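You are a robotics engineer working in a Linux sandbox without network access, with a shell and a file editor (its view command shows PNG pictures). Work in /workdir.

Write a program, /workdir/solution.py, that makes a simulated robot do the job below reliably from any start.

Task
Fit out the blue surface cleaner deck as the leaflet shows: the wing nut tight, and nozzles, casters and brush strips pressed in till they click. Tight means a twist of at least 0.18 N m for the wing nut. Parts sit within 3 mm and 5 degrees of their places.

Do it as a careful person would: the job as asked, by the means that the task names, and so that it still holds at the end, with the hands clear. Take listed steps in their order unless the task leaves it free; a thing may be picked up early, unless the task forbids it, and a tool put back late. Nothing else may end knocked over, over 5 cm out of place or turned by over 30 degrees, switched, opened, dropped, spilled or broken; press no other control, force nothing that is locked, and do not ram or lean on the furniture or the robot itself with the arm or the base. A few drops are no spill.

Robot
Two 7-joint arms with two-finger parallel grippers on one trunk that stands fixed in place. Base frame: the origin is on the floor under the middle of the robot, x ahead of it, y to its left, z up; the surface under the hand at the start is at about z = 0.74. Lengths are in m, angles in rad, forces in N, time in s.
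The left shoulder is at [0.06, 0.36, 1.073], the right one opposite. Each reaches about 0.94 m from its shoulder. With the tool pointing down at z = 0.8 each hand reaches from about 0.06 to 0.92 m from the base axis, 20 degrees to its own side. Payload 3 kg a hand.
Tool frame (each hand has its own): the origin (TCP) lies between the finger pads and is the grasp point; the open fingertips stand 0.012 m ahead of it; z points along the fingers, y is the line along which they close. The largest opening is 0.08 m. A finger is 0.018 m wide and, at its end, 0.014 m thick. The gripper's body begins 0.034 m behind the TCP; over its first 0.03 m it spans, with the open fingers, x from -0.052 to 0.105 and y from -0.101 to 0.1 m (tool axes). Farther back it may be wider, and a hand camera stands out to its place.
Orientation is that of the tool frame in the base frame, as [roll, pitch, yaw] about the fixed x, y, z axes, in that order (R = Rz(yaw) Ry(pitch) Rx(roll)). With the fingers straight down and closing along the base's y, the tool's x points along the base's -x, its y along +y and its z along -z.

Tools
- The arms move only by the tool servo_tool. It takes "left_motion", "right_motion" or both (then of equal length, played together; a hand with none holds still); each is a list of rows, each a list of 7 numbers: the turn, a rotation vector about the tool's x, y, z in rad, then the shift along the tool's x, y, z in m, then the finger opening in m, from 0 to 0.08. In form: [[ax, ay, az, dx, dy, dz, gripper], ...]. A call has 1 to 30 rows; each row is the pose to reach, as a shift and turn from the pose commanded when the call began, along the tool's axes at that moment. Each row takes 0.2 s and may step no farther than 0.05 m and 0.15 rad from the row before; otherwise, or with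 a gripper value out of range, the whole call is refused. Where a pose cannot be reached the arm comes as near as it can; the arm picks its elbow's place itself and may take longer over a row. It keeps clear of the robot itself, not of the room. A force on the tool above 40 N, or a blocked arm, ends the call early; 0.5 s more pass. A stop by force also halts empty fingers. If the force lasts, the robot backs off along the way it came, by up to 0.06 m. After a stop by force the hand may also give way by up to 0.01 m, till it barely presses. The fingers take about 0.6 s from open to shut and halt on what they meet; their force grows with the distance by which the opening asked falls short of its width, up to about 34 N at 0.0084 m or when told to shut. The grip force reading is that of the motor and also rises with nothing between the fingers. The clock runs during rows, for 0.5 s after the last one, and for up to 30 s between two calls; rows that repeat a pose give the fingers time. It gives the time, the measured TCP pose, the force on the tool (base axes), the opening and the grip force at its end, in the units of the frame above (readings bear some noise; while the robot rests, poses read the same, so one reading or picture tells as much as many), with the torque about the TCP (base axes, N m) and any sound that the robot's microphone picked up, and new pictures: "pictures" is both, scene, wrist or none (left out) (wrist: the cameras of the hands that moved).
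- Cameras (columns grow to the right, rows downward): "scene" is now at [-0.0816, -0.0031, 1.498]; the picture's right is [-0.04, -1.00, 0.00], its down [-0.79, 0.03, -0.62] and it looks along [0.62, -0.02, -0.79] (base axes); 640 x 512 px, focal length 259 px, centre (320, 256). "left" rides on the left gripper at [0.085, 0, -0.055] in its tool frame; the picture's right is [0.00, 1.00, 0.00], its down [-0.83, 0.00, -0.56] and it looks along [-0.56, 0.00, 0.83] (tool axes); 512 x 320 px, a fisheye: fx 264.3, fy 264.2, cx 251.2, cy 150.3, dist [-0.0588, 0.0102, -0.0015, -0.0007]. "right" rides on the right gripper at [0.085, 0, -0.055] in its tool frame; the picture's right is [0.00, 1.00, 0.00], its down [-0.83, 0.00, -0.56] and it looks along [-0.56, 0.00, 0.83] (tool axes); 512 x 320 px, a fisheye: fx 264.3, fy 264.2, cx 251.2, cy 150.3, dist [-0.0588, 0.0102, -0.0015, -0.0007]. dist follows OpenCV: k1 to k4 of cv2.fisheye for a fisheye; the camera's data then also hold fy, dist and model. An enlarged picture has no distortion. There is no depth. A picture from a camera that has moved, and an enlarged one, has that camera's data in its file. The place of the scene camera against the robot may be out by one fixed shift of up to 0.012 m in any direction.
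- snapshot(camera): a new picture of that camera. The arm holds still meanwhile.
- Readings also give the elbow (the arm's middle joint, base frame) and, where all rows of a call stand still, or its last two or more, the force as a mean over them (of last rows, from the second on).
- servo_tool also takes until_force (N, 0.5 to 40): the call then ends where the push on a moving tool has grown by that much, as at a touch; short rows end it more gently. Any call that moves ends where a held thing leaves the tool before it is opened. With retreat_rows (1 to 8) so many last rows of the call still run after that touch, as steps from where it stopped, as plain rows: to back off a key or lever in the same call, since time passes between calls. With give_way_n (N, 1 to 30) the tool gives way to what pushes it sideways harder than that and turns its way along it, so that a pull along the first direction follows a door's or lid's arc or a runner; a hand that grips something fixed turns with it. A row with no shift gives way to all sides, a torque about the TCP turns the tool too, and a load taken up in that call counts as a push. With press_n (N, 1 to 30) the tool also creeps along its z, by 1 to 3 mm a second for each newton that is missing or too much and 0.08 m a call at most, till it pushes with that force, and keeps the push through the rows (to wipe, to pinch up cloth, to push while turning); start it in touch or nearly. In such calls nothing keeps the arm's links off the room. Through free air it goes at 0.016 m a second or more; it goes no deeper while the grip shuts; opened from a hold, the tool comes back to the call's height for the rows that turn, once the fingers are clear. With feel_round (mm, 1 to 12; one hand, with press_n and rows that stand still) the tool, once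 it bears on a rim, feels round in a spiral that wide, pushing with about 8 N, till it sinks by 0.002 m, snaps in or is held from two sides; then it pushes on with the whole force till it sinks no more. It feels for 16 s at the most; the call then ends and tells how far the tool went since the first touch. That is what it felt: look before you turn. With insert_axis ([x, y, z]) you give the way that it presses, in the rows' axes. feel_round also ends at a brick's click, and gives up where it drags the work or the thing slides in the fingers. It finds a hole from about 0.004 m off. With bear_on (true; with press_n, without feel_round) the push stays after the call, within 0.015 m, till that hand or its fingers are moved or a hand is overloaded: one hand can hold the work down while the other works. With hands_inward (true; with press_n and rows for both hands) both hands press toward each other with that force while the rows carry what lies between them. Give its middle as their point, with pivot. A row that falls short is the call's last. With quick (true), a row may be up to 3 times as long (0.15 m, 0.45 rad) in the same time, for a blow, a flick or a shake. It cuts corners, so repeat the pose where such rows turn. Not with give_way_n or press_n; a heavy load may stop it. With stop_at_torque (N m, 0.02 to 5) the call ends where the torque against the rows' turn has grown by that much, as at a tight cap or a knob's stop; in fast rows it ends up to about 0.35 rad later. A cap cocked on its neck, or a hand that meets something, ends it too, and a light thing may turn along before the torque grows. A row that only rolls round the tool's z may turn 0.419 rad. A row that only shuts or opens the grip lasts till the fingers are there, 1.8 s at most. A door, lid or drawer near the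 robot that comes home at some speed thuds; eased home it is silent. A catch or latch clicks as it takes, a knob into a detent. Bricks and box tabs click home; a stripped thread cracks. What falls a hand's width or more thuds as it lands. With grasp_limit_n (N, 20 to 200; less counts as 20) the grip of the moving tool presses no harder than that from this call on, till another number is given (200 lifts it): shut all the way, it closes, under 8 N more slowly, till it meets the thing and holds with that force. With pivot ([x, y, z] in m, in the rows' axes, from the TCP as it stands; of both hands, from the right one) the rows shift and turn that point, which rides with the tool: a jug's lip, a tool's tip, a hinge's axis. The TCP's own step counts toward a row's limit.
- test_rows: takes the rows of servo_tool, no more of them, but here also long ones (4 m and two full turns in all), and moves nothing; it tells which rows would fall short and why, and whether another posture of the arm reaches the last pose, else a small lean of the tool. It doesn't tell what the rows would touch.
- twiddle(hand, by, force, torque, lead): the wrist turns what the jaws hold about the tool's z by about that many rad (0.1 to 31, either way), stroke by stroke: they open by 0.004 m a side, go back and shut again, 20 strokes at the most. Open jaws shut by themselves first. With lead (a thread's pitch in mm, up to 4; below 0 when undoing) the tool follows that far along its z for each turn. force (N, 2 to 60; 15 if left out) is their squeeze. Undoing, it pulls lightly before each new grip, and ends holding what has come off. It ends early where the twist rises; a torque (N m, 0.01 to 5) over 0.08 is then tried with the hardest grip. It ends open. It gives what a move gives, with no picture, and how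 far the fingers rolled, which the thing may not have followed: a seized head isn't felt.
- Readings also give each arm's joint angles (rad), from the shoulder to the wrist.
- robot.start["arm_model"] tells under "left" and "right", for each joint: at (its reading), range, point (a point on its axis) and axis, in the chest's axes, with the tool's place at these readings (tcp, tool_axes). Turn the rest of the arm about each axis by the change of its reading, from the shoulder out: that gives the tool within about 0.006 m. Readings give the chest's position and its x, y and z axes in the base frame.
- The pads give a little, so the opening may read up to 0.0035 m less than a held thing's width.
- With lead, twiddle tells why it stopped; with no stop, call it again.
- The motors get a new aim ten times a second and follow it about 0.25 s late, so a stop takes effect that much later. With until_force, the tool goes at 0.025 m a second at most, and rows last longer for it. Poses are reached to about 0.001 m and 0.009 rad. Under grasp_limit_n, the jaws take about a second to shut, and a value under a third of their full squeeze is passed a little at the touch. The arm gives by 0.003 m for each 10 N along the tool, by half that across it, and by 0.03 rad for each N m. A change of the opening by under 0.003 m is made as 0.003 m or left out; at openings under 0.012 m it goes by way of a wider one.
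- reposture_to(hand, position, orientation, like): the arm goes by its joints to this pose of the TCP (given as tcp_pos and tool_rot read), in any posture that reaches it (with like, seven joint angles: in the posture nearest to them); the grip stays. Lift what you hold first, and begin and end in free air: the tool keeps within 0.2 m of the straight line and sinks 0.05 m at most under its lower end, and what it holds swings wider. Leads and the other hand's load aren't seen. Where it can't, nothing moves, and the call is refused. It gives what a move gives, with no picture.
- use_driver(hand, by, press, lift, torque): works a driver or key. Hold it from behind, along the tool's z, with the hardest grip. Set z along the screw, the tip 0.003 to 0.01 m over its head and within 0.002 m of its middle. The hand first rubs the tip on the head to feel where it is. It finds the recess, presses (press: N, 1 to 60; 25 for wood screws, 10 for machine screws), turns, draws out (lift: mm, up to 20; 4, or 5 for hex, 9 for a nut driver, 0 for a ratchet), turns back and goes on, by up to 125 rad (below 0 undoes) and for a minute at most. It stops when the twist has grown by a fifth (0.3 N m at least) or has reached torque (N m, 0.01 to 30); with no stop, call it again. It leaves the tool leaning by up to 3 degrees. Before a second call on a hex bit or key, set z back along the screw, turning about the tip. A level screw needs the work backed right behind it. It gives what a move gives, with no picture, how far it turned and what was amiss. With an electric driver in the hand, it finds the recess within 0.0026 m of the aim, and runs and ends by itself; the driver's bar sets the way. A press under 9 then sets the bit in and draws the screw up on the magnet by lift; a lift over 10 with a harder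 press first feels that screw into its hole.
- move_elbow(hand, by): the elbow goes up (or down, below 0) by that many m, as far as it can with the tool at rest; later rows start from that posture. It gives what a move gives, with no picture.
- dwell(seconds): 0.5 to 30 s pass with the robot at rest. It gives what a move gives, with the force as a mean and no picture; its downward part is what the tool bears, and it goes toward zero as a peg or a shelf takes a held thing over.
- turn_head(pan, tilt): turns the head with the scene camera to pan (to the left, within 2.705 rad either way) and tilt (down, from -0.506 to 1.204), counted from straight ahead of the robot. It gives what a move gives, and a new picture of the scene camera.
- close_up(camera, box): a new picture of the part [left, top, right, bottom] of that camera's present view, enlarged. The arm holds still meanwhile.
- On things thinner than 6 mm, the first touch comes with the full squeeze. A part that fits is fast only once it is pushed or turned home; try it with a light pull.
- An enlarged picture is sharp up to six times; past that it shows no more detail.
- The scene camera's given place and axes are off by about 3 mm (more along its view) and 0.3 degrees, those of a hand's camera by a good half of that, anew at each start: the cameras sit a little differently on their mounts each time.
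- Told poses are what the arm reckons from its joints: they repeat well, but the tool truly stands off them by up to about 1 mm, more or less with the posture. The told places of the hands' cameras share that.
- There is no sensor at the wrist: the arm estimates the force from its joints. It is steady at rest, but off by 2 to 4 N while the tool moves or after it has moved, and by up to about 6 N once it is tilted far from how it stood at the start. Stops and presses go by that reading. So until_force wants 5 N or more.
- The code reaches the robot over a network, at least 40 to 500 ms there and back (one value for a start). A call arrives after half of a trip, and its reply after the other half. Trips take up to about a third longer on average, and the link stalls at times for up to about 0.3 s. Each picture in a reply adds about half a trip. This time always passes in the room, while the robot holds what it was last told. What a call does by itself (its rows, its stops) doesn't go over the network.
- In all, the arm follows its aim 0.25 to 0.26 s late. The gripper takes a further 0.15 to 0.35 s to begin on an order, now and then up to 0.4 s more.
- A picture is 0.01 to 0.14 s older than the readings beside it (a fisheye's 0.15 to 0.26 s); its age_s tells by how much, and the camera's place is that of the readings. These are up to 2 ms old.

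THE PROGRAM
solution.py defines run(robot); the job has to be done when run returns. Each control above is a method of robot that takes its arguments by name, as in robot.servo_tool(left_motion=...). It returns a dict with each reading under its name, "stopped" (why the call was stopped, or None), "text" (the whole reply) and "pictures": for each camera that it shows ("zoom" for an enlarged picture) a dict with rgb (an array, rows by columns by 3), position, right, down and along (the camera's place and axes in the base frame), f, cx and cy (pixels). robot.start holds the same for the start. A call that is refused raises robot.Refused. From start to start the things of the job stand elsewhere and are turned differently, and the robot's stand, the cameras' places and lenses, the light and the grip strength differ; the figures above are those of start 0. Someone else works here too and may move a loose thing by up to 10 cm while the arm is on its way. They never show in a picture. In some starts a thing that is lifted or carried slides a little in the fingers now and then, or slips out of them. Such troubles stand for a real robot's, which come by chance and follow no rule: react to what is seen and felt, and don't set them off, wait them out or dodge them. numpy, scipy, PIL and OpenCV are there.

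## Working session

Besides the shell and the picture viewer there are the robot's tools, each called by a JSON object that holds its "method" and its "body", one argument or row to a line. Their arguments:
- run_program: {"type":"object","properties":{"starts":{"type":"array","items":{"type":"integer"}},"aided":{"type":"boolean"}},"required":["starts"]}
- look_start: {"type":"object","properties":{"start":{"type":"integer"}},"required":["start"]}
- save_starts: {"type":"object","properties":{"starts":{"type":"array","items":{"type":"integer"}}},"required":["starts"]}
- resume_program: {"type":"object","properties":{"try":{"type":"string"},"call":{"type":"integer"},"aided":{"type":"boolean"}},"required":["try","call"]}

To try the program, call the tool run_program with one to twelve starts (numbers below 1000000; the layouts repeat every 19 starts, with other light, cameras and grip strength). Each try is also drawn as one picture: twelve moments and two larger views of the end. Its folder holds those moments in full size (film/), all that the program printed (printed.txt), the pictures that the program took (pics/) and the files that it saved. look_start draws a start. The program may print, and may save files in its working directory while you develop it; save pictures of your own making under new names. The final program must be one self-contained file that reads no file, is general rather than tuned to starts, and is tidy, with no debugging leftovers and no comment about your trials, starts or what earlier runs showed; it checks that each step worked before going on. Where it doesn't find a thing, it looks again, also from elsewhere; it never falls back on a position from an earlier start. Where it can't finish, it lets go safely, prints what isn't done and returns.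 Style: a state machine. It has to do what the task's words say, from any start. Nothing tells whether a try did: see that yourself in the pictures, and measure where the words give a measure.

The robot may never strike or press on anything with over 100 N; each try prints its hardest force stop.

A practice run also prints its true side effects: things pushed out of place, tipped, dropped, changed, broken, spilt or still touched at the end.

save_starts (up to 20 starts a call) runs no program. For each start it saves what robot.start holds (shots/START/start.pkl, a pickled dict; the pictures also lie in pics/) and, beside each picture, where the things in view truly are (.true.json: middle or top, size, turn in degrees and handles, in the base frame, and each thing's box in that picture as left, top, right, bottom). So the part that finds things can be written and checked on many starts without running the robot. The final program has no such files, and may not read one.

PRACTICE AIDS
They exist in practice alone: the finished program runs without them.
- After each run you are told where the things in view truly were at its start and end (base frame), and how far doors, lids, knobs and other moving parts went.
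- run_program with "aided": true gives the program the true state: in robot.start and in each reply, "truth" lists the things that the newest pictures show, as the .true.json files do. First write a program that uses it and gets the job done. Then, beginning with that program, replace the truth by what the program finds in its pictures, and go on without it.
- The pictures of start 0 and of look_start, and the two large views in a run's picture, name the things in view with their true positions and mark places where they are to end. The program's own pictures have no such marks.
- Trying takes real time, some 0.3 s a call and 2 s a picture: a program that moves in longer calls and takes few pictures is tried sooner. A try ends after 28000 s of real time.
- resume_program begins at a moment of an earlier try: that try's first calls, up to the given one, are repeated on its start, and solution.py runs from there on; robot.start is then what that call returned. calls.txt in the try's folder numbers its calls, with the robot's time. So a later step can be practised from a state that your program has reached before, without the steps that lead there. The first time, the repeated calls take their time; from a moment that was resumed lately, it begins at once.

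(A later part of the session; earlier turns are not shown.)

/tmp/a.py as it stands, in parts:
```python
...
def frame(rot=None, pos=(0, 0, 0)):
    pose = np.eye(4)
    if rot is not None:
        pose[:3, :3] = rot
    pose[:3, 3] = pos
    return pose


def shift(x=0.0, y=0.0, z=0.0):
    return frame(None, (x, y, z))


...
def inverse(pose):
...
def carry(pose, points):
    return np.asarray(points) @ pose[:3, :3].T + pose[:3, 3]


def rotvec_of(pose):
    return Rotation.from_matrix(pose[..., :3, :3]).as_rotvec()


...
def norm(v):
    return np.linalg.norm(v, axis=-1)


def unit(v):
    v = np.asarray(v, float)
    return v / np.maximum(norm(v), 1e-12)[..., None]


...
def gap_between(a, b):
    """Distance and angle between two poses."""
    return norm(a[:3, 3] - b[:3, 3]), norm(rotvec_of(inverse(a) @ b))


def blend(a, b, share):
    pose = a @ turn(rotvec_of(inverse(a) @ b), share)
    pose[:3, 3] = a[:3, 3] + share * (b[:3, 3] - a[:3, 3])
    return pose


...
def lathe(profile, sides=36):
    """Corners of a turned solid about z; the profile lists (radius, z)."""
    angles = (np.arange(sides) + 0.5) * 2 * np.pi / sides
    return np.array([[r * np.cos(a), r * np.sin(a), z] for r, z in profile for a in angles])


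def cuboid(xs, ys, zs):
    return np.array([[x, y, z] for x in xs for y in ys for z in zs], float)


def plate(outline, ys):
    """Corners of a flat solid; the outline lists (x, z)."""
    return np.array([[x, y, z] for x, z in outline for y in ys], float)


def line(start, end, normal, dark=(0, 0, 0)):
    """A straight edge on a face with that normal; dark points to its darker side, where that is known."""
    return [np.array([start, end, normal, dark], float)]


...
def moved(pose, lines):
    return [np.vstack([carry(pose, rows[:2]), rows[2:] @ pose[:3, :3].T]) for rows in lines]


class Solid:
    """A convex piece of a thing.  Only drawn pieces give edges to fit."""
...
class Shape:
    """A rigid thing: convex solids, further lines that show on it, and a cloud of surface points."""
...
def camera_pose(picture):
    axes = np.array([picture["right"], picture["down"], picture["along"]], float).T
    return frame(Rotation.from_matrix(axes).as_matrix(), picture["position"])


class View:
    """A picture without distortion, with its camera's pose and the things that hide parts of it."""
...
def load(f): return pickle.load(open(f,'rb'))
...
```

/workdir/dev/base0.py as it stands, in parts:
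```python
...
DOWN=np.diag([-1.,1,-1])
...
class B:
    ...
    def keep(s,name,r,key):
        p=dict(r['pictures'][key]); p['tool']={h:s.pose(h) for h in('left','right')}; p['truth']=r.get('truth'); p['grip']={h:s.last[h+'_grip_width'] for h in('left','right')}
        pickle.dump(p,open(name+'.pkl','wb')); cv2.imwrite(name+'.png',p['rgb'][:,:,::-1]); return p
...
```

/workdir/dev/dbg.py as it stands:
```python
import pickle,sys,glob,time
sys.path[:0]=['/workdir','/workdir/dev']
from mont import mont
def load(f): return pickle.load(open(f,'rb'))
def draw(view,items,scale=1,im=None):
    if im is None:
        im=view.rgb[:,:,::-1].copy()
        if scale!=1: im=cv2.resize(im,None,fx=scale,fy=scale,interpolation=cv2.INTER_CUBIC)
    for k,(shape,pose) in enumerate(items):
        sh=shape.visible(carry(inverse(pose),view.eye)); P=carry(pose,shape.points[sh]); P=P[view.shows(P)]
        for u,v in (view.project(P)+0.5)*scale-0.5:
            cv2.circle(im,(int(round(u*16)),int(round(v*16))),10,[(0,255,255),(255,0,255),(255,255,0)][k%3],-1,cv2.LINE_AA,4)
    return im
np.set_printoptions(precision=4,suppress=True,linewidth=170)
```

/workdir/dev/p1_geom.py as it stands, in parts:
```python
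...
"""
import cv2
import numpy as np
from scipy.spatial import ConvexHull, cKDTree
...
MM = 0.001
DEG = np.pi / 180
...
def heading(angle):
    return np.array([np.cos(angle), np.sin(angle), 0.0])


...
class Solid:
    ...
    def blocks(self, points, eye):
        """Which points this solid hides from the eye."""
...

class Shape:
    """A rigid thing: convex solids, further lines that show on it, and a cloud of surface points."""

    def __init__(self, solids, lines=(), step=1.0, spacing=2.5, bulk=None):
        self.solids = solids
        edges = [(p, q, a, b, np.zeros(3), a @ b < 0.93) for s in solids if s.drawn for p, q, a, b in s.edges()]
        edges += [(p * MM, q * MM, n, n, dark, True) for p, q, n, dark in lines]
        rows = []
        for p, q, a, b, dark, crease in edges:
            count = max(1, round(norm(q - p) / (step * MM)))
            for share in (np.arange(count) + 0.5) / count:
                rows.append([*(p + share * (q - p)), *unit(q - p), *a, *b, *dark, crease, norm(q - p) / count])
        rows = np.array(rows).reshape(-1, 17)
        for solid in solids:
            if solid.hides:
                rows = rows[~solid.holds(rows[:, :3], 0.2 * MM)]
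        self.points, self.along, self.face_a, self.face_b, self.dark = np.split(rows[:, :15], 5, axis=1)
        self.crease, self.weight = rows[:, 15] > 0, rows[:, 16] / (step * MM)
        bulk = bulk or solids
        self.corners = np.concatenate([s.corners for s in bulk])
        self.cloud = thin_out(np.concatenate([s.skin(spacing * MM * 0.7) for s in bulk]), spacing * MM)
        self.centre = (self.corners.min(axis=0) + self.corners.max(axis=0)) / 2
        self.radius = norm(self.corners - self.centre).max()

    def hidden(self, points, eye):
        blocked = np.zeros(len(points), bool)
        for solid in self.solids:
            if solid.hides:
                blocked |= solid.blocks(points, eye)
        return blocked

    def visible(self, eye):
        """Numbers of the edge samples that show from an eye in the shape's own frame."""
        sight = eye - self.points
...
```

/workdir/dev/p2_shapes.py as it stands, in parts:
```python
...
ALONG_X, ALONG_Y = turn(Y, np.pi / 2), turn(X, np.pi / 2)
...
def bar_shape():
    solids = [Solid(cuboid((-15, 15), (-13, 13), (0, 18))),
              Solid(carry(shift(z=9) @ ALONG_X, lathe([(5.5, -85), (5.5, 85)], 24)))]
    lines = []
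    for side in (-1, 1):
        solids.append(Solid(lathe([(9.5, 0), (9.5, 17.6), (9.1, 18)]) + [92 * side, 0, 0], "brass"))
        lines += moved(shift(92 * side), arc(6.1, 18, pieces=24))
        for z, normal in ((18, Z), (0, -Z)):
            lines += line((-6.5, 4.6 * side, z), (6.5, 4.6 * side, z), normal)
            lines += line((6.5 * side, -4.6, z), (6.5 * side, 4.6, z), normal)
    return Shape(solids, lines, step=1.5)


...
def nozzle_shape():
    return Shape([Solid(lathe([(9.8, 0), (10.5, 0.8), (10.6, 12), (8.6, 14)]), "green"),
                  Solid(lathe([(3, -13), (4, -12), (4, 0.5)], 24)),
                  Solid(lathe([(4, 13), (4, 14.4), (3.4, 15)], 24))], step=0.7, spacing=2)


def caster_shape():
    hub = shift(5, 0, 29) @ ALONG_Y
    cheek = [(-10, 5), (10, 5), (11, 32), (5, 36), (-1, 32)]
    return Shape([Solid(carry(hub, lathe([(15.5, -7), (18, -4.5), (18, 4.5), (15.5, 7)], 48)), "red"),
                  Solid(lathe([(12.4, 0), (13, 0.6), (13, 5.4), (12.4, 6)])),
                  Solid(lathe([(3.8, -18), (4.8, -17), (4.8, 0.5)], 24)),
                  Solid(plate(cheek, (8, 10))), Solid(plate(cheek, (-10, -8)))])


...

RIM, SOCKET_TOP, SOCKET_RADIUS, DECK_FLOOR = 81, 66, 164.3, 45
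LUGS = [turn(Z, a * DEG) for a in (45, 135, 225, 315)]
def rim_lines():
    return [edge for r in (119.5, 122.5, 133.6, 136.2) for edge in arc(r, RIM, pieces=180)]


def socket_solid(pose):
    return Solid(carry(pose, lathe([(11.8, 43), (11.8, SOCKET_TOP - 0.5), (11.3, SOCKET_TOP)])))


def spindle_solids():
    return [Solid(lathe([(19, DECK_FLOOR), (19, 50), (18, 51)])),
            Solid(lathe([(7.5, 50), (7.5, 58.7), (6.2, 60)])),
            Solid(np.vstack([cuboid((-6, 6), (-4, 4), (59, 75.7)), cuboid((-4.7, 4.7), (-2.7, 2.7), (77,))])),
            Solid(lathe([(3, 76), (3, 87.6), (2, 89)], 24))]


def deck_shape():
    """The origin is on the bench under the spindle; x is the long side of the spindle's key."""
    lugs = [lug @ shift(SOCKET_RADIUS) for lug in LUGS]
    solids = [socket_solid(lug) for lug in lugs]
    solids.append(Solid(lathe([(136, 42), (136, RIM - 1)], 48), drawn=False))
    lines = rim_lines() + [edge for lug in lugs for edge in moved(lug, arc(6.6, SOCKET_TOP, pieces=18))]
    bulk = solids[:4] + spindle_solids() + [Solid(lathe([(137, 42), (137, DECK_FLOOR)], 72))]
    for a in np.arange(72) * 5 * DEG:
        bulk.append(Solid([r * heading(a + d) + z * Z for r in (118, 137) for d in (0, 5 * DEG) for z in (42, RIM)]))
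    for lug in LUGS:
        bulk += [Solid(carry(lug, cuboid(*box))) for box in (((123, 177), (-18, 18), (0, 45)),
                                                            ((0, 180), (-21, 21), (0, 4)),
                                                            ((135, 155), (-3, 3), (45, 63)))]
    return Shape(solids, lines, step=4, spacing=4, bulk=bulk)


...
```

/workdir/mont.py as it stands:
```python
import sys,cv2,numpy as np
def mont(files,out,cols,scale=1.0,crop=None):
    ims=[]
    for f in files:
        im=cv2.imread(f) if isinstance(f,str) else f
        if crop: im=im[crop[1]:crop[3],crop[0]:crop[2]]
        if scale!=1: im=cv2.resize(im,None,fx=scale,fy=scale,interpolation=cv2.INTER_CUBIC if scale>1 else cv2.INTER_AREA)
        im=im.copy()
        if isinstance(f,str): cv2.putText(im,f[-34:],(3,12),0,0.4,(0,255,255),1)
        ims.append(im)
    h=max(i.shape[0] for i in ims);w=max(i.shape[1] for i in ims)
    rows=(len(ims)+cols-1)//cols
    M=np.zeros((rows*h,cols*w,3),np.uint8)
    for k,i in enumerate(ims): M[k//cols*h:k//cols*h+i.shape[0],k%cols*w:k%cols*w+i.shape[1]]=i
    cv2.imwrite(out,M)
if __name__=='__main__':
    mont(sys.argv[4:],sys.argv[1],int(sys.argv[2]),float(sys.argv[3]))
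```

```bash
cd /workdir; python -c "
import pickle,json
d=pickle.load(open('shots/0/start.pkl','rb'))
print(d.keys())
for h in ('left','right'):
    m=d['arm_model'][h]
    print(h, type(m))
    for k,v in m.items():
        if isinstance(v,list) and isinstance(v[0],dict):
            for j in v: print('  ',j)
        else: print(k,v)
print(d['chest position'],d['chest axes'])
"; ls runs/009_start100 runs/003_start12 runs/002_start12; cat runs/010_start12/calls.txt | head -8
```

```text
dict_keys(['stopped', 'text', 'clock', 'left_tcp_pos', 'left_tool_rot', 'left_ft_force', 'left_ft_torque', 'left_grip_width', 'left_grasp_force', 'left_joint angles', 'left_elbow', 'right_tcp_pos', 'right_tool_rot', 'right_ft_force', 'right_ft_torque', 'right_grip_width', 'right_grasp_force', 'right_joint angles', 'right_elbow', 'chest position', 'chest axes', 'head pan, tilt', 'pictures', 'arm_model'])
left <class 'dict'>
at [0.55309, -0.27524, 0.15359, 2.34799, 0.04747, 1.06605, 0.67771]
range [[-2.86234, 2.86234], [-1.72788, 1.72788], [-2.86234, 2.86234], [0.10472, 3.03687], [-2.86234, 2.86234], [-0.57596, 3.12414], [-3.64774, 2.07694]]
point [[0.06, 0.36, 0.0], [0.06, 0.36, 0.0], [-0.0131, 0.4051, 0.3041], [0.0471, 0.3532, 0.3263], [0.3374, 0.1143, 0.2128], [0.3374, 0.1143, 0.2128], [0.406, 0.0591, 0.1058]]
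axis [[0.0, 0.0, -1.0], [0.5253, 0.8509, 0.0], [0.2312, -0.1428, -0.9624], [0.6444, 0.7635, 0.0416], [-0.6818, 0.5491, 0.4835], [0.6272, 0.7788, 0.0], [-0.0001, 0.0, 1.0]]
slides [False, False, False, False, False, False, False]
tcp [0.406, 0.0591, 0.0058]
tool_axes [[-1.0, 0.0002, -0.0001], [0.0002, 1.0, 0.0], [0.0001, 0.0, -1.0]]
right <class 'dict'>
at [-0.08849, -0.34505, -0.00087, 2.42374, -0.00052, 1.06378, -0.08936]
range [[-2.86234, 2.86234], [-1.72788, 1.72788], [-2.86234, 2.86234], [0.10472, 3.03687], [-2.86234, 2.86234], [-0.57596, 3.12414], [-3.64774, 2.07694]]
point [[0.06, -0.36, 0.0], [0.06, -0.36, 0.0], [-0.0465, -0.3506, 0.2974], [0.0308, -0.3575, 0.3253], [0.405, -0.391, 0.2106], [0.405, -0.391, 0.2106], [0.4926, -0.3988, 0.1036]]
axis [[0.0, 0.0, 1.0], [0.0884, 0.9961, 0.0], [-0.337, 0.0299, 0.941], [0.0892, 0.996, 0.0003], [0.8703, -0.0778, -0.4863], [0.0889, 0.996, -0.0002], [-0.0008, -0.0001, -1.0]]
slides [False, False, False, False, False, False, False]
tcp [0.4925, -0.3988, 0.0036]
tool_axes [[-1.0, -0.0004, 0.0008], [-0.0004, 1.0, -0.0001], [-0.0008, -0.0001, -1.0]]
[-0.0, 0.0002, 1.073] [[1.0, 0.0004, 0.0], [-0.0004, 1.0, 0.0], [0.0, 0.0, 1.0]]
runs/002_start12:
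calls.txt
deck.png
film
film.png
leaf.png
leaf1.png
leaf2.png
leaf3.png
leaf4.png
parts.png
pics
printed.txt
solution.py
strips.png

runs/003_start12:
pics

runs/009_start100:
calls.txt
film
film.png
left_a.pkl
left_a.png
left_b.pkl
left_b.png
left_c.pkl
left_c.png
pics
printed.txt
right_a.pkl
right_a.png
right_b.pkl
right_b.png
right_c.pkl
right_c.png
solution.py
1 0.1 s close_up
2 0.3 s close_up
3 0.6 s close_up
4 0.8 s close_up
5 3.1 s servo_tool
6 4.2 s servo_tool
7 6.1 s servo_tool
8 7.1 s servo_tool
```

```bash
cd /workdir; python - <<'E'
import re
s=open('dev/p2_shapes.py').read()
s=s.replace('''cuboid((-15, 15), (-13, 13), (0, 18))),
              Solid(carry(shift(z=9) @ ALONG_X, lathe([(5.5, -85), (5.5, 85)], 24)))]''','''cuboid((-15, 15), (-13, 13), (0, 16))),
              Solid(carry(shift(z=8) @ ALONG_X, lathe([(6, -85), (6, 85)], 24)))]''')
s=s.replace("lathe([(9.5, 0), (9.5, 17.6), (9.1, 18)])","lathe([(9.5, 0.5), (9.5, 18)])")
s=s.replace("for z, normal in ((18, Z), (0, -Z)):","for z, normal in ((16, Z), (0, -Z)):").replace("4.6","4.7")
s=s.replace('''lathe([(9.8, 0), (10.5, 0.8), (10.6, 12), (8.6, 14)]), "green"),
                  Solid(lathe([(3, -13), (4, -12), (4, 0.5)], 24)),
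                  Solid(lathe([(4, 13), (4, 14.4), (3.4, 15)], 24))]''','''lathe([(10.6, 0), (10.6, 12), (8.4, 14)]), "green"),
                  Solid(lathe([(3.5, -13), (4.5, -12), (4.5, 0.5)], 24)),
                  Solid(lathe([(4.2, 13), (4.2, 14.5)], 24))]''')
s=s.replace("cheek = [(-10, 5), (10, 5), (11, 32), (5, 36), (-1, 32)]","cheek = [(-10.4, 5), (10.4, 5), (11, 32), (5, 36), (-1, 32)]")
s=s.replace("lathe([(15.5, -7), (18, -4.5), (18, 4.5), (15.5, 7)], 48)","lathe([(15.4, -8), (18, -6), (18, 6), (15.4, 8)], 48)")
s=s.replace("lathe([(12.4, 0), (13, 0.6), (13, 5.4), (12.4, 6)])","lathe([(12.4, 0), (13, 0.6), (13, 6.1), (12.4, 6.7)])")
s=s.replace("lathe([(3.8, -18), (4.8, -17), (4.8, 0.5)], 24)","lathe([(4, -18), (5, -17), (5, 0.5)], 24)")
s=s.replace("Solid(plate(cheek, (8, 10))), Solid(plate(cheek, (-10, -8)))","Solid(plate(cheek, (9.5, 11.7))), Solid(plate(cheek, (-11.7, -9.5)))")
s=s.replace("RIM, SOCKET_TOP, SOCKET_RADIUS, DECK_FLOOR = 81, 66, 164.3, 45","RIM, SOCKET_TOP, SOCKET_RADIUS, DECK_FLOOR = 80, 66, 165, 46")
s=s.replace("(119.5, 122.5, 133.6, 136.2)","(119.6, 122.3, 133.6, 136.2)")
s=s.replace("lathe([(11.8, 43), (11.8, SOCKET_TOP - 0.5), (11.3, SOCKET_TOP)])","lathe([(12, 43), (12, SOCKET_TOP)])")
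s=s.replace("arc(6.6, SOCKET_TOP","arc(6.1, SOCKET_TOP")
s=s.replace("(19, 50), (18, 51)","(19, 51), (18, 52)").replace("[(7.5, 50), (7.5, 58.7), (6.2, 60)]","[(7.5, 51), (7.5, 59.7), (6.2, 61)]")
s=s.replace("cuboid((-6, 6), (-4, 4), (59, 75.7)), cuboid((-4.7, 4.7), (-2.7, 2.7), (77,))","cuboid((-6, 6), (-4.2, 4.2), (60, 75.8)), cuboid((-4.8, 4.8), (-3, 3), (77,))")
open('dev/p2_shapes.py','w').write(s)
E
cat > dev/p4_arm.py <<'E'


# ---------------------------------------------------------------- an arm's joints

def spins(axis, angles):
    skew = np.cross(np.eye(3), axis)
    angles = np.asarray(angles)[..., None, None]
    return np.eye(3) + np.sin(angles) * skew + (1 - np.cos(angles)) * (skew @ skew)


def spun(rots, vectors):
    return (rots @ vectors[..., None])[..., 0]


def angle_about(axis, a, b):
    """The turn about the axis that brings a nearest to b."""
    return np.arctan2(np.cross(a, b) @ axis, np.sum(a * b, axis=-1) - (a @ axis) * (b @ axis))


def two_turns(outer, inner, a, b):
    """Both pairs of angles, along a new first axis, that take a to b about two axes at right angles."""
    along_outer, along_inner = b @ outer, a @ inner
    rest = np.sum(b * b, axis=-1) - along_outer ** 2 - along_inner ** 2
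    rest = np.sqrt(np.where(rest > 0, rest, np.nan))
    between = (along_outer[..., None] * outer + along_inner[..., None] * inner
               + np.stack([rest, -rest])[..., None] * np.cross(outer, inner))
    return angle_about(outer, between, b), angle_about(inner, a, between)


class Arm:
    """Kinematics of one arm, in the base frame."""

    MARGIN = 0.12

    def __init__(self, start, hand):
        model = start["arm_model"][hand]
        chest = frame(np.transpose(start["chest axes"]), start["chest position"])
        self.zero, self.range = np.array(model["at"]), np.array(model["range"])
        self.points, self.axes = carry(chest, model["point"]), unit(np.array(model["axis"]) @ chest[:3, :3].T)
        self.tool = chest @ frame(Rotation.from_matrix(np.transpose(model["tool_axes"])).as_matrix(), model["tcp"])
        self.shoulder, self.elbow, self.wrist = self.points[[1, 3, 5]]
        self.side = np.sign(self.shoulder[1])

    def motion(self, joint, change):
        pose = np.zeros(np.shape(change) + (4, 4))
        pose[..., :3, :3] = spins(self.axes[joint], change)
        pose[..., :3, 3] = self.points[joint] - pose[..., :3, :3] @ self.points[joint]
        pose[..., 3, 3] = 1
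        return pose

    def chain(self, joints):
        """For postures of any leading shape: a point on each joint's axis, the axes, and the tool's pose."""
        pose, points, axes = np.eye(4), [], []
        for k in range(7):
            pose = pose @ self.motion(k, joints[..., k] - self.zero[k])
            points.append(pose[..., :3, :3] @ self.points[k] + pose[..., :3, 3])
            axes.append(pose[..., :3, :3] @ self.axes[k])
        return np.stack(points, axis=-2), np.stack(axes, axis=-2), pose @ self.tool

    def room(self, joints):
        """The least distance of any joint from its stop; the stretched elbow counts as one."""
        room = np.minimum(joints - self.range[:, 0], self.range[:, 1] - joints).min(axis=-1)
        return np.minimum(room, joints[..., 3] - 0.55)

    def postures(self, pose, count=96):
        """All postures that reach the pose, one family for each of count angles of the last joint."""
        last = np.linspace(*self.range[6], count) - self.zero[6]
        rest = pose @ inverse(self.tool) @ self.motion(6, -last)
        span = norm(rest[:, :3, :3] @ self.wrist + rest[:, :3, 3] - self.shoulder)
        upper, fore = self.shoulder - self.elbow, self.wrist - self.elbow
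        cosine = (upper @ upper + fore @ fore - span ** 2) / (2 * norm(upper) * norm(fore))
        near = np.abs(cosine) < 1
        last, rest = last[near], rest[near]
        bend = angle_about(self.axes[3], fore, upper) % (2 * np.pi) - np.arccos(cosine[near])
        from_elbow = spun(spins(self.axes[3], -bend), upper) - fore
        from_hand = spun(inverse(rest), np.append(self.shoulder, 1))[:, :3] - self.wrist
        roll, tilt = two_turns(self.axes[4], self.axes[5], from_hand, from_elbow)
        lower = spins(self.axes[3], bend) @ spins(self.axes[4], roll) @ spins(self.axes[5], tilt)
        ball = rest[:, :3, :3] @ np.swapaxes(lower, -1, -2)
        aim = ball @ self.axes[2]
        pan, lift = two_turns(self.axes[0], self.axes[1], np.broadcast_to(self.axes[2], aim.shape), aim)
        left = np.swapaxes(spins(self.axes[0], pan) @ spins(self.axes[1], lift), -1, -2) @ ball
        twist = angle_about(self.axes[2], self.axes[1], left @ self.axes[1])
        joints = np.stack(np.broadcast_arrays(pan, lift, twist, bend, roll, tilt, last), axis=-1).reshape(-1, 7)
        joints = joints[np.isfinite(joints).all(axis=1)] + self.zero
        middle = self.range.mean(axis=1)
        joints = (joints - middle + np.pi) % (2 * np.pi) - np.pi + middle
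        return joints[self.room(joints) > self.MARGIN]

    def strain(self, joints):
        """How awkward postures are: near the stops, or with the elbow low or toward the other arm."""
        elbow = self.chain(joints)[0][..., 3, :] - self.shoulder
        room = np.minimum(joints - self.range[:, 0], self.range[:, 1] - joints)
        return (np.sum(np.maximum(0.6 - room, 0) ** 2, axis=-1) * 4 + np.maximum(0.9 - joints[..., 3], 0) ** 2 * 8
                + 0.1 * (joints[..., 2] ** 2 + joints[..., 4] ** 2) + 6 * np.maximum(0.1 - elbow[..., 2], 0)
                + 4 * np.maximum(-0.15 - self.side * elbow[..., 1], 0))

    def track(self, joints, pose):
        """The postures that small joint changes lead to from these, and whether they reach the pose."""
        for _ in range(6):
            points, axes, tool = self.chain(joints)
            miss = np.concatenate([pose[:3, 3] - tool[:, :3, 3], 0.3 * rotvec_of(pose @ inverse(tool))], axis=1)
            if np.all(norm(miss) < 0.5 * MM):
                break
            rates = np.concatenate([np.cross(axes, tool[:, None, :3, 3] - points), 0.3 * axes], axis=2)
            damped = np.swapaxes(rates, 1, 2) @ rates + 1e-4 * np.eye(6)
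            joints = joints + np.clip((rates @ np.linalg.solve(damped, miss[..., None]))[..., 0], -0.4, 0.4)
        return joints, (norm(miss) < 2 * MM) & (self.room(joints) > self.MARGIN)
E
cat > dev/load.py <<'E'
import glob
for _f in sorted(glob.glob('/workdir/dev/p[0-9]*.py')): exec(compile(open(_f).read(),_f,'exec'))
exec(open('/workdir/dev/dbg.py').read())
E
cat > /tmp/t.py <<'E'
exec(open('/workdir/dev/load.py').read())
st=load('/workdir/shots/0/start.pkl')
for h in HANDS:
    A=Arm(st,h)
    rng=np.random.default_rng(0); bad=0; t=time.time(); err=[]
    for k in range(200):
        q=rng.uniform(A.range[:,0]+.2,A.range[:,1]-.2); q[3]=rng.uniform(.8,2.8)
        T=A.chain(q)[2]
        Q=A.postures(T)
        if not len(Q): bad+=1; continue
        Ts=A.chain(Q)[2]
        err.append((np.abs(Ts-T).max(),np.abs(Q-q).max(1).min(),len(Q)))
    print(h,bad,np.percentile(err,[50,90,100],axis=0),(time.time()-t)/200)
    T=shift(0.5,0,0.8)@DOWN; Q=A.postures(T); s=A.strain(Q); print(Q[np.argsort(s)[:3]],np.sort(s)[:3])
    t=time.time(); print(A.track(Q[np.argsort(s)[:3]],shift(0,0,.1)@T),time.time()-t)
E
python /tmp/t.py
```

```text
right 0 [[  0.0001   0.0357  43.5   ]
 [  0.0001   0.2019 134.2   ]
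 [  0.0001   1.1286 219.    ]] 0.0011894249916076661
[[ 0.6774  0.5147  0.0072  2.1391 -0.0077  0.488   0.691 ]
 [ 0.5885  0.517   0.0902  2.1382 -0.0948  0.4901  0.7512]
 [ 0.4998  0.5233  0.1733  2.1359 -0.1822  0.4959  0.8115]] [0.     0.0017 0.0063]
(array([[ 0.6753,  0.2996,  0.0099,  2.1521, -0.0046,  0.6899,  0.6889],
       [ 0.5627,  0.3019,  0.1232,  2.1518, -0.0574,  0.6909,  0.7252],
       [ 0.4507,  0.3082,  0.2361,  2.151 , -0.1112,  0.6936,  0.7622]]), array([ True,  True,  True])) 0.001325845718383789
left 0 [[  0.0001   0.0354  43.5   ]
 [  0.0001   0.2013 134.2   ]
 [  0.0001   1.1286 219.    ]] 0.0012018370628356933
[[ 0.6787  0.5156  0.0072  2.1372 -0.0075  0.4887  0.691 ]
 [ 0.5899  0.5179  0.0902  2.1364 -0.0946  0.4908  0.7512]
 [ 0.5011  0.5242  0.1733  2.1341 -0.1821  0.4966  0.8115]] [0.     0.0017 0.0063]
(array([[ 0.6766,  0.3007,  0.0098,  2.1502, -0.0045,  0.6905,  0.6889],
       [ 0.5642,  0.303 ,  0.123 ,  2.1499, -0.0574,  0.6915,  0.7253],
       [ 0.4522,  0.3092,  0.2358,  2.1491, -0.1113,  0.6942,  0.7624]]), array([ True,  True,  True])) 0.001196146011352539
```

```bash
cd /workdir; cat > dev/layout.py <<'E'
import json,glob,sys
def truth(s):
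    out={}
    for f in sorted(glob.glob(f'/workdir/shots/{s%19}/pics/*.true.json')):
        d=json.load(open(f)); d=d.get('things',d) if isinstance(d,dict) else d
        for t in d: out[(t['name'],tuple(t['centre']))]=t
    return list(out.values())
if __name__=='__main__':
    for s in sys.argv[1:]:
        print('layout',s)
        for t in truth(int(s)): print('  ',t['name'],t['centre'],t['yaw'],t['tilt'],t['size'] if 'leaf' in t['name'] or 'unl' in t['name'] or 'pist' in t['name'] else '')
E
python dev/layout.py 12 0
cat > dev/p5_rig.py <<'E'


# ---------------------------------------------------------------- the robot's controls, in terms of poses

OPEN = 0.08


def fisheye_pixel(picture, local):
    """Where a hand camera shows a point that is given in its own axes."""
    off = np.arctan2(norm(local[:2]), local[2])
    bent = off * (1 + sum(k * off ** (2 * n + 2) for n, k in enumerate(picture["dist"])))
    return np.array([picture["cx"], picture["cy"]]) + picture["f"] * bent * unit(local[:2])


def pad_shape():
    """The edges of the open finger pads that face the hand camera."""
    pad = (line((8.9, 9.5, -5.7), (8.9, 9.5, 9), X, -Y) + line((8.9, 2, -6.2), (8.9, 8.5, -6.2), X, -Z)
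           + line((-8.9, 2, -6.2), (-8.9, 6.5, -6.2), -Z, X))
    lines = [edge * [1, side, 1] for edge in moved(shift(y=OPEN / MM / 2), pad) for side in (1, -1)]
    return Shape([Solid(cuboid((-9, 9), (-1, 1), (-6, 12)), drawn=False, hides=False)], lines, step=0.5)


class Rig:
    def __init__(self, robot):
        self.robot, self.reading = robot, dict(robot.start)
        self.lenses = robot.start["pictures"]
        self.arms = {hand: Arm(robot.start, hand) for hand in HANDS}
        self.opening = {hand: OPEN for hand in HANDS}
        self.mount = {hand: inverse(self.tool(hand)) @ camera_pose(self.lenses[hand]) for hand in HANDS}

    def call(self, control, **arguments):
        reply = getattr(self.robot, control)(**arguments)
        self.reading.update(reply)
        return reply

    def tool(self, hand):
        return frame(Rotation.from_euler("xyz", self.reading[hand + "_tool_rot"]).as_matrix(),
                     self.reading[hand + "_tcp_pos"])

    def joints(self, hand):
        return np.array(self.reading[hand + "_joint angles"])

    def width(self, hand):
        return self.reading[hand + "_grip_width"]

    def force(self, hand):
        return np.array(self.reading[hand + "_ft_force"])

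    def glide(self, hand, *goals, step=0.04, rest=1, opening=None, **options):
        """Moves the tool along straight lines through these poses; the reply tells of a stop."""
        if opening is not None:
            self.opening[hand] = float(np.clip(opening, 0, OPEN))
        path = [self.tool(hand)]
        for goal in goals:
            start = path[-1]
            distance, angle = gap_between(start, goal)
            count = int(max(distance / step, angle / min(0.13, 8 * step))) + 1
            path += [blend(start, goal, (k + 1) / count) for k in range(count)]
        path = path[1:] + path[-1:] * rest
        while path:
            steps, path = inverse(self.tool(hand)) @ np.array(path[:30]), path[30:]
            rows = np.column_stack([rotvec_of(steps), steps[:, :3, 3], np.full(len(steps), self.opening[hand])])
            reply = self.call("servo_tool", **{hand + "_motion": rows.tolist()}, **options)
            if reply["stopped"]:
                break
        return reply

    def stay(self, hand, rows=1, opening=None, **options):
        """Rows that stand still: to work the fingers, or to press."""
        if opening is not None:
            self.opening[hand] = float(np.clip(opening, 0, OPEN))
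        return self.call("servo_tool", **{hand + "_motion": [[0.0] * 6 + [self.opening[hand]]] * rows}, **options)

    def repose(self, hand, pose, joints):
        return self.call("reposture_to", hand=hand, position=pose[:3, 3].tolist(), like=joints.tolist(),
                         orientation=Rotation.from_matrix(pose[:3, :3]).as_euler("xyz").tolist())

    def enlarge(self, hand, middle, half):
        """An enlarged part of a hand camera's picture."""
        size = np.array(self.lenses[hand]["rgb"].shape[1::-1])
        half = np.minimum(half, size / 2)
        middle = np.clip(middle, half, size - half)
        box = np.round([*(middle - half), *(middle + half)]).astype(int).tolist()
        return self.call("close_up", camera=hand, box=box)["pictures"]["zoom"]

    def look(self, hand, point, radius):
        """A view of all within that radius of the point."""
        camera, lens = self.tool(hand) @ self.mount[hand], self.lenses[hand]
        local = carry(inverse(camera), point)
        half = max(lens["f"] * np.arctan(radius / norm(local)), 30)
        return View(self.enlarge(hand, fisheye_pixel(lens, local), np.array([half, 0.625 * half])), camera)

    def calibrate(self, hand):
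        """Finds how the hand camera truly sits, from where it shows the open finger pads."""
        views = []
        for side in (-1, 1):
            local = carry(inverse(self.mount[hand]), [0, side * (OPEN / 2 + 4 * MM), 0])
            picture = dict(self.enlarge(hand, fisheye_pixel(self.lenses[hand], local), np.array([45, 45])))
            rgb = np.asarray(picture["rgb"], float)
            picture["rgb"] = 3 * np.minimum(rgb, 2.2 * np.percentile(rgb.mean(axis=2), 6) + 15)
            views.append(View(picture, self.mount[hand]))
        fit = Fit(pad_shape(), np.eye(4), views, [3 * MM] * 6, (7, 4, 2, 1, 0.5))
        self.mount[hand] = inverse(fit.pose) @ self.mount[hand]
        return fit
E
python - <<'E'
import pickle
d=pickle.load(open('/workdir/shots/0/start.pkl','rb'))
print({k:(v if k!='rgb' else v.shape) for k,v in d['pictures']['left'].items()})
E
```

```text
layout 12
   ball bearing [0.389, -0.02, 0.744] 101.0 0 
   spray bar [0.491, -0.448, 0.749] 20.0 0 
   wing nut [0.328, -0.258, 0.747] -130.0 90 
   cleaner nozzle [0.593, -0.246, 0.75] -83.0 90 
   cleaner nozzle [0.703, -0.367, 0.75] 93.0 90 
   stem caster [0.393, -0.281, 0.753] 112.0 92 
   stem caster [0.388, -0.351, 0.753] -78.0 92 
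   stem caster [0.695, -0.265, 0.753] 38.0 92 
   stem caster [0.312, -0.182, 0.753] -57.0 92 
   brush strip [0.518, 0.117, 0.758] 1.0 0 
   brush strip [0.51, 0.188, 0.758] 0.0 0 
   brush strip [0.553, 0.267, 0.758] 16.0 0 
   brush strip [0.544, 0.379, 0.758] -166.0 0 
   cleaner deck [0.515, -0.07, 0.79] -90.0 0 
   parts block [0.545, -0.325, 0.751] -90.0 0 
   new piston [0.48, 0.465, 0.772] -90.0 0 [0.017, 0.017, 0.064]
layout 0
   ball bearing [0.351, -0.113, 0.744] 126.0 0 
   spray bar [0.569, -0.439, 0.749] 0.0 0 
   wing nut [0.401, -0.32, 0.747] -104.0 90 
   cleaner nozzle [0.668, -0.521, 0.75] 29.0 90 
   cleaner nozzle [0.345, -0.249, 0.75] 151.0 90 
   stem caster [0.699, -0.168, 0.753] 82.0 92 
   stem caster [0.401, -0.412, 0.753] -102.0 92 
   stem caster [0.564, -0.251, 0.753] -111.0 92 
   stem caster [0.536, -0.506, 0.753] -33.0 92 
   brush strip [0.415, 0.113, 0.758] -3.0 0 
   brush strip [0.514, 0.182, 0.758] -3.0 0 
   brush strip [0.51, 0.238, 0.758] 0.0 0 
   brush strip [0.526, 0.368, 0.758] -3.0 0 
   cleaner deck [0.515, -0.07, 0.79] -90.0 0 
   parts block [0.545, -0.325, 0.751] -90.0 0 
{'position': array([0.3207, 0.0592, 1.134 ]), 'right': array([-6.e-04,  1.e+00, -8.e-04]), 'down': array([0.8258, 0.001 , 0.5641]), 'along': array([ 5.641e-01, -4.000e-04, -8.258e-01]), 'f': 264.3, 'cx': 251.2, 'cy': 150.3, 'fy': 264.2, 'dist': array([-0.0588,  0.0102, -0.0015, -0.0007]), 'model': 'fisheye', 'age_s': 0.228, 'rgb': (320, 512, 3)}
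```

```bash
cd /workdir; cat > dev/p6_room.py <<'E'


# ---------------------------------------------------------------- keeping clear of things

# Boxes in the tool frame, in mm: x from, to; y from, to; z from, to; the margin to keep.  The hand is the
# same on both sides of y = 0.  The first three are a finger, whose y counts from the face of its pad.
HAND_BOXES = MM * np.array([(-9, 9, 0, 14.5, -6.2, 12.2, 0.9), (-10, 10, 0, 21, -15, -6, 1.5),
                            (-10.5, 10.5, 0, 26.5, -35, -15, 1.5), (-21, 21, 0, 101, -110, -34, 4),
                            (-32, 32, 0, 101, -110, -70, 5), (-53, -20, 0, 17, -100, -44, 5),
                            (76, 99, 0, 13, -85, -50, 5), (95, 112, 0, 13, -85, -60, 5),
                            (20, 90, 0, 13, -100, -72, 5), (-62, 62, 0, 62, -155, -107, 8),
                            (-48, 48, 0, 48, -250, -107, 8)])
MARGINS = HAND_BOXES[:, 6]
LINK_RADIUS = 0.075


def hand_boxes(opening, shut=None):
    """Low and high corners of the hand's boxes; the fingers fill their way from opening to shut."""
    low, high = HAND_BOXES[:, 0:6:2].copy(), HAND_BOXES[:, 1:6:2].copy()
    low[:3, 1] += (opening if shut is None else shut) / 2
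    high[:3, 1] += opening / 2
    return low, high


def hand_corners(opening):
    low, high = hand_boxes(opening)
    picks = cuboid((0, 1), (0, 1), (0, 1))
    corners = low[:, None] + picks * (high - low)[:, None]
    return np.concatenate([corners, corners * [1, -1, 1]], axis=1)


@functools.lru_cache(maxsize=64)
def hand_cloud(opening_mm):
    """Points on the hand's surface, in the tool frame."""
    clouds = []
    for k, (low, high) in enumerate(zip(*hand_boxes(opening_mm * MM))):
        counts = ((high - low) / (3 * MM if k < 3 else 9 * MM)).astype(int) + 2
        grid = cuboid(*(np.linspace(a, b, n) for a, b, n in zip(low, high, counts)))
        clouds.append(grid[np.any((grid == low) | (grid == high), axis=1)])
    cloud = np.concatenate(clouds)
    return np.concatenate([cloud, cloud * [1, -1, 1]])


def hand_gaps(local, opening, shut=None):
    """For each of the hand's boxes, the distance of the nearest of these points of the tool frame."""
    local = local[(np.abs(local[:, 0] - 0.025) < 0.11) & (np.abs(local[:, 1]) < 0.125) & (local[:, 2] < 0.035)]
    if not len(local):
        return np.full(len(HAND_BOXES), 0.03)
    local = np.column_stack([local[:, 0], np.abs(local[:, 1]), local[:, 2]]).T.astype(np.float32)
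    low, high = (corner.astype(np.float32)[..., None] for corner in hand_boxes(opening, shut))
    outside = np.maximum(np.maximum(low - local, local - high), 0)
    return np.sqrt(np.sum(outside * outside, axis=1).min(axis=1))


def hand_shape(opening):
    """The fingers as they hide things from a camera."""
    outline = [(0, 12.2), (13, 12.2), (15, -6), (26.5, -24), (26.5, -36), (0, -36)]
    fingers = [[(x, side * (y + opening / MM / 2), z) for x in (-9.6, 9.6) for y, z in outline] for side in (-1, 1)]
    body = cuboid((-21, 21), (-101, 101), (-110, -35))
    return Screen([Solid(corners) for corners in fingers + [body]])


def link_points(arm, joints):
    """Middles of balls that cover an arm from its shoulder to its wrist."""
    points = arm.chain(joints)[0][..., [1, 2, 3, 5, 6], :]
    shares = np.array([0.25, 0.5, 0.75, 1.0])[:, None, None]
    between = points[..., None, :-1, :] * (1 - shares) + points[..., None, 1:, :] * shares
    return between.reshape(*points.shape[:-2], -1, 3)


class Thing:
    def __init__(self, kind, pose, score=0.0):
        self.kind, self.shape, self.pose, self.score = kind, SHAPES[kind], pose, score

    @property
    def centre(self):
        return carry(self.pose, self.shape.centre)

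    def cloud(self):
        return carry(self.pose, self.shape.cloud)


class Room:
    """What a hand, its load and its arm have to keep clear of."""

    def __init__(self, table, clouds):
        self.table = table
        self.cloud = np.concatenate([np.empty((0, 3)), *clouds])
        self.tree = cKDTree(self.cloud)

    def hand_room(self, tool, opening, shut=None):
        """The least distance between the hand and anything, less the margins."""
        lowest = (hand_corners(opening) @ tool[2, :3]).min(axis=1) + tool[2, 3] - self.table
        gaps = hand_gaps(carry(inverse(tool), self.cloud), opening, shut)
        return (np.minimum(gaps, lowest + 2 * MM * (np.arange(len(gaps)) == 0)) - MARGINS).min()

    def gap(self, points, most=0.03):
        return min(self.tree.query(points, distance_upper_bound=most)[0].min(), most)

    def arm_clear(self, arm, joints):
        balls = link_points(arm, joints)
        near = self.tree.query(balls, distance_upper_bound=LINK_RADIUS)[0] < LINK_RADIUS
        return ~(near | (balls[..., 2] < self.table + LINK_RADIUS + 0.01)).any(axis=-1)


# ---------------------------------------------------------------- ways to hold the parts

PAD = cuboid((-8.9, 8.9), (0,), (-6.2, 12.2)) * MM


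class Grip:
    """The tool's pose in a part's frame.  Only a fitting grip may put the part in its place."""

    def __init__(self, pose, spot, width, cost, fitting):
        self.pose, self.spot, self.width, self.cost, self.fitting = pose, spot, width, cost, fitting


def grips_at(spot, closings, width, cost, fitting=False, low=-99, high=99):
    """Grips that close on the spot along these lines, from all sides, with the pads between low and high in z."""
    grips = []
    for closing in closings:
        first = -Z if abs(closing[2]) < 0.9 else X
        first = unit(first - closing * (first @ closing))
        for pitch in np.arange(24) * 15 * DEG:
            along = spins(closing, pitch) @ first
            for across in (closing, -closing):
                rot = np.column_stack([np.cross(across, along), across, along])
                heights = PAD @ rot[2] / MM
                tcp = np.array([*spot[:2], np.clip(spot[2], low - heights.min(), high - heights.max())])
                grips.append(Grip(frame(rot, tcp * MM), np.array(spot) * MM, width * MM, cost,
                                  fitting and along[2] < -0.65))
    return grips


def all_round(count):
    return [heading(k * np.pi / count) for k in range(count)]


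def strip_grips(angle):
    way = heading(angle * DEG)
    return (grips_at(way * STRIP_RADIUS + 16 * Z, [way], 8, abs(angle) / 8, abs(angle) < 30, low=12)
            + grips_at(way * STRIP_RADIUS + 18 * Z, [Z], 37, 2 + abs(angle) / 20))


GRIPS = {
    "bearing": grips_at((0, 0, 5), all_round(12), 32, 0, True, low=1.2),
    "bar": (grips_at((0, 0, 8), [Y], 26, 0, True, low=1.5)
            + [grip for x in (-50, 50) for grip in grips_at((x, 0, 8), [Y, Z], 12, 2)]),
    "nut": (grips_at((0, 0, 7), [Y], 15, 0, True, low=3) + grips_at((0, 0, 14), [X], 40, 0.3, True, low=3)),
    "nozzle": (grips_at((0, 0, 7), all_round(6), 21.2, 0, True, low=2)
               + grips_at((0, 0, -7), all_round(6), 9, 0, high=-1.5)),
    "caster": (grips_at((0, 0, 27), [Y], 23.4, 0, True) + grips_at((5, 0, 29), [X], 36, 0.7, True)
               + grips_at((0, 0, -10), all_round(6), 10, 0, high=-1.5)),
    "strip": [grip for angle in (0, -12, 12, -24, 24, -36, 36) for grip in strip_grips(angle)],
}
E
python - <<'E'
s=open('/workdir/dev/p1_geom.py').read()
s=s.replace("import cv2\n","import functools\n\nimport cv2\n",1)
s=s.replace('''class Shape:
    """A rigid''','''class Screen:
    """Solids that hide what lies behind them."""

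    def __init__(self, solids):
        self.solids = solids

    def hidden(self, points, eye):
        blocked = np.zeros(len(points), bool)
        for solid in self.solids:
            if solid.hides:
                blocked |= solid.blocks(points, eye)
        return blocked


class Shape(Screen):
    """A rigid''')
s=s.replace('''bulk=None):
        self.solids = solids
''','''bulk=None):
        super().__init__(solids)
''')
s=s.replace('''.max()

    def hidden(self, points, eye):
        blocked = np.zeros(len(points), bool)
        for solid in self.solids:
            if solid.hides:
                blocked |= solid.blocks(points, eye)
        return blocked
''','''.max()
''')
open('/workdir/dev/p1_geom.py','w').write(s)
E
cat > /tmp/t.py <<'E'
import time; t=time.time()
exec(open('/workdir/dev/load.py').read())
print(time.time()-t,{k:len(v) for k,v in GRIPS.items()},{k:len(v.cloud) for k,v in SHAPES.items()},len(hand_cloud(20)))
R=Room(.74,[Thing('deck',shift(.5,0,.74)).cloud(),Thing('block',shift(.5,-.25,.74)).cloud()])
t=time.time()
for k in range(100): r=R.hand_room(shift(.33,0,.755)@DOWN,.04)
print(r,(time.time()-t)/100)
E
python /tmp/t.py
```

```text
1.5481877326965332 {'bearing': 576, 'bar': 240, 'nut': 96, 'nozzle': 576, 'caster': 384, 'strip': 672} {'bearing': 400, 'bar': 2432, 'nut': 542, 'nozzle': 600, 'caster': 1269, 'strip': 2416, 'block': 3912, 'deck': 23168, 'leaflet': 6452, 'spindle': 726} 6124
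-0.005 0.0014910507202148438
```

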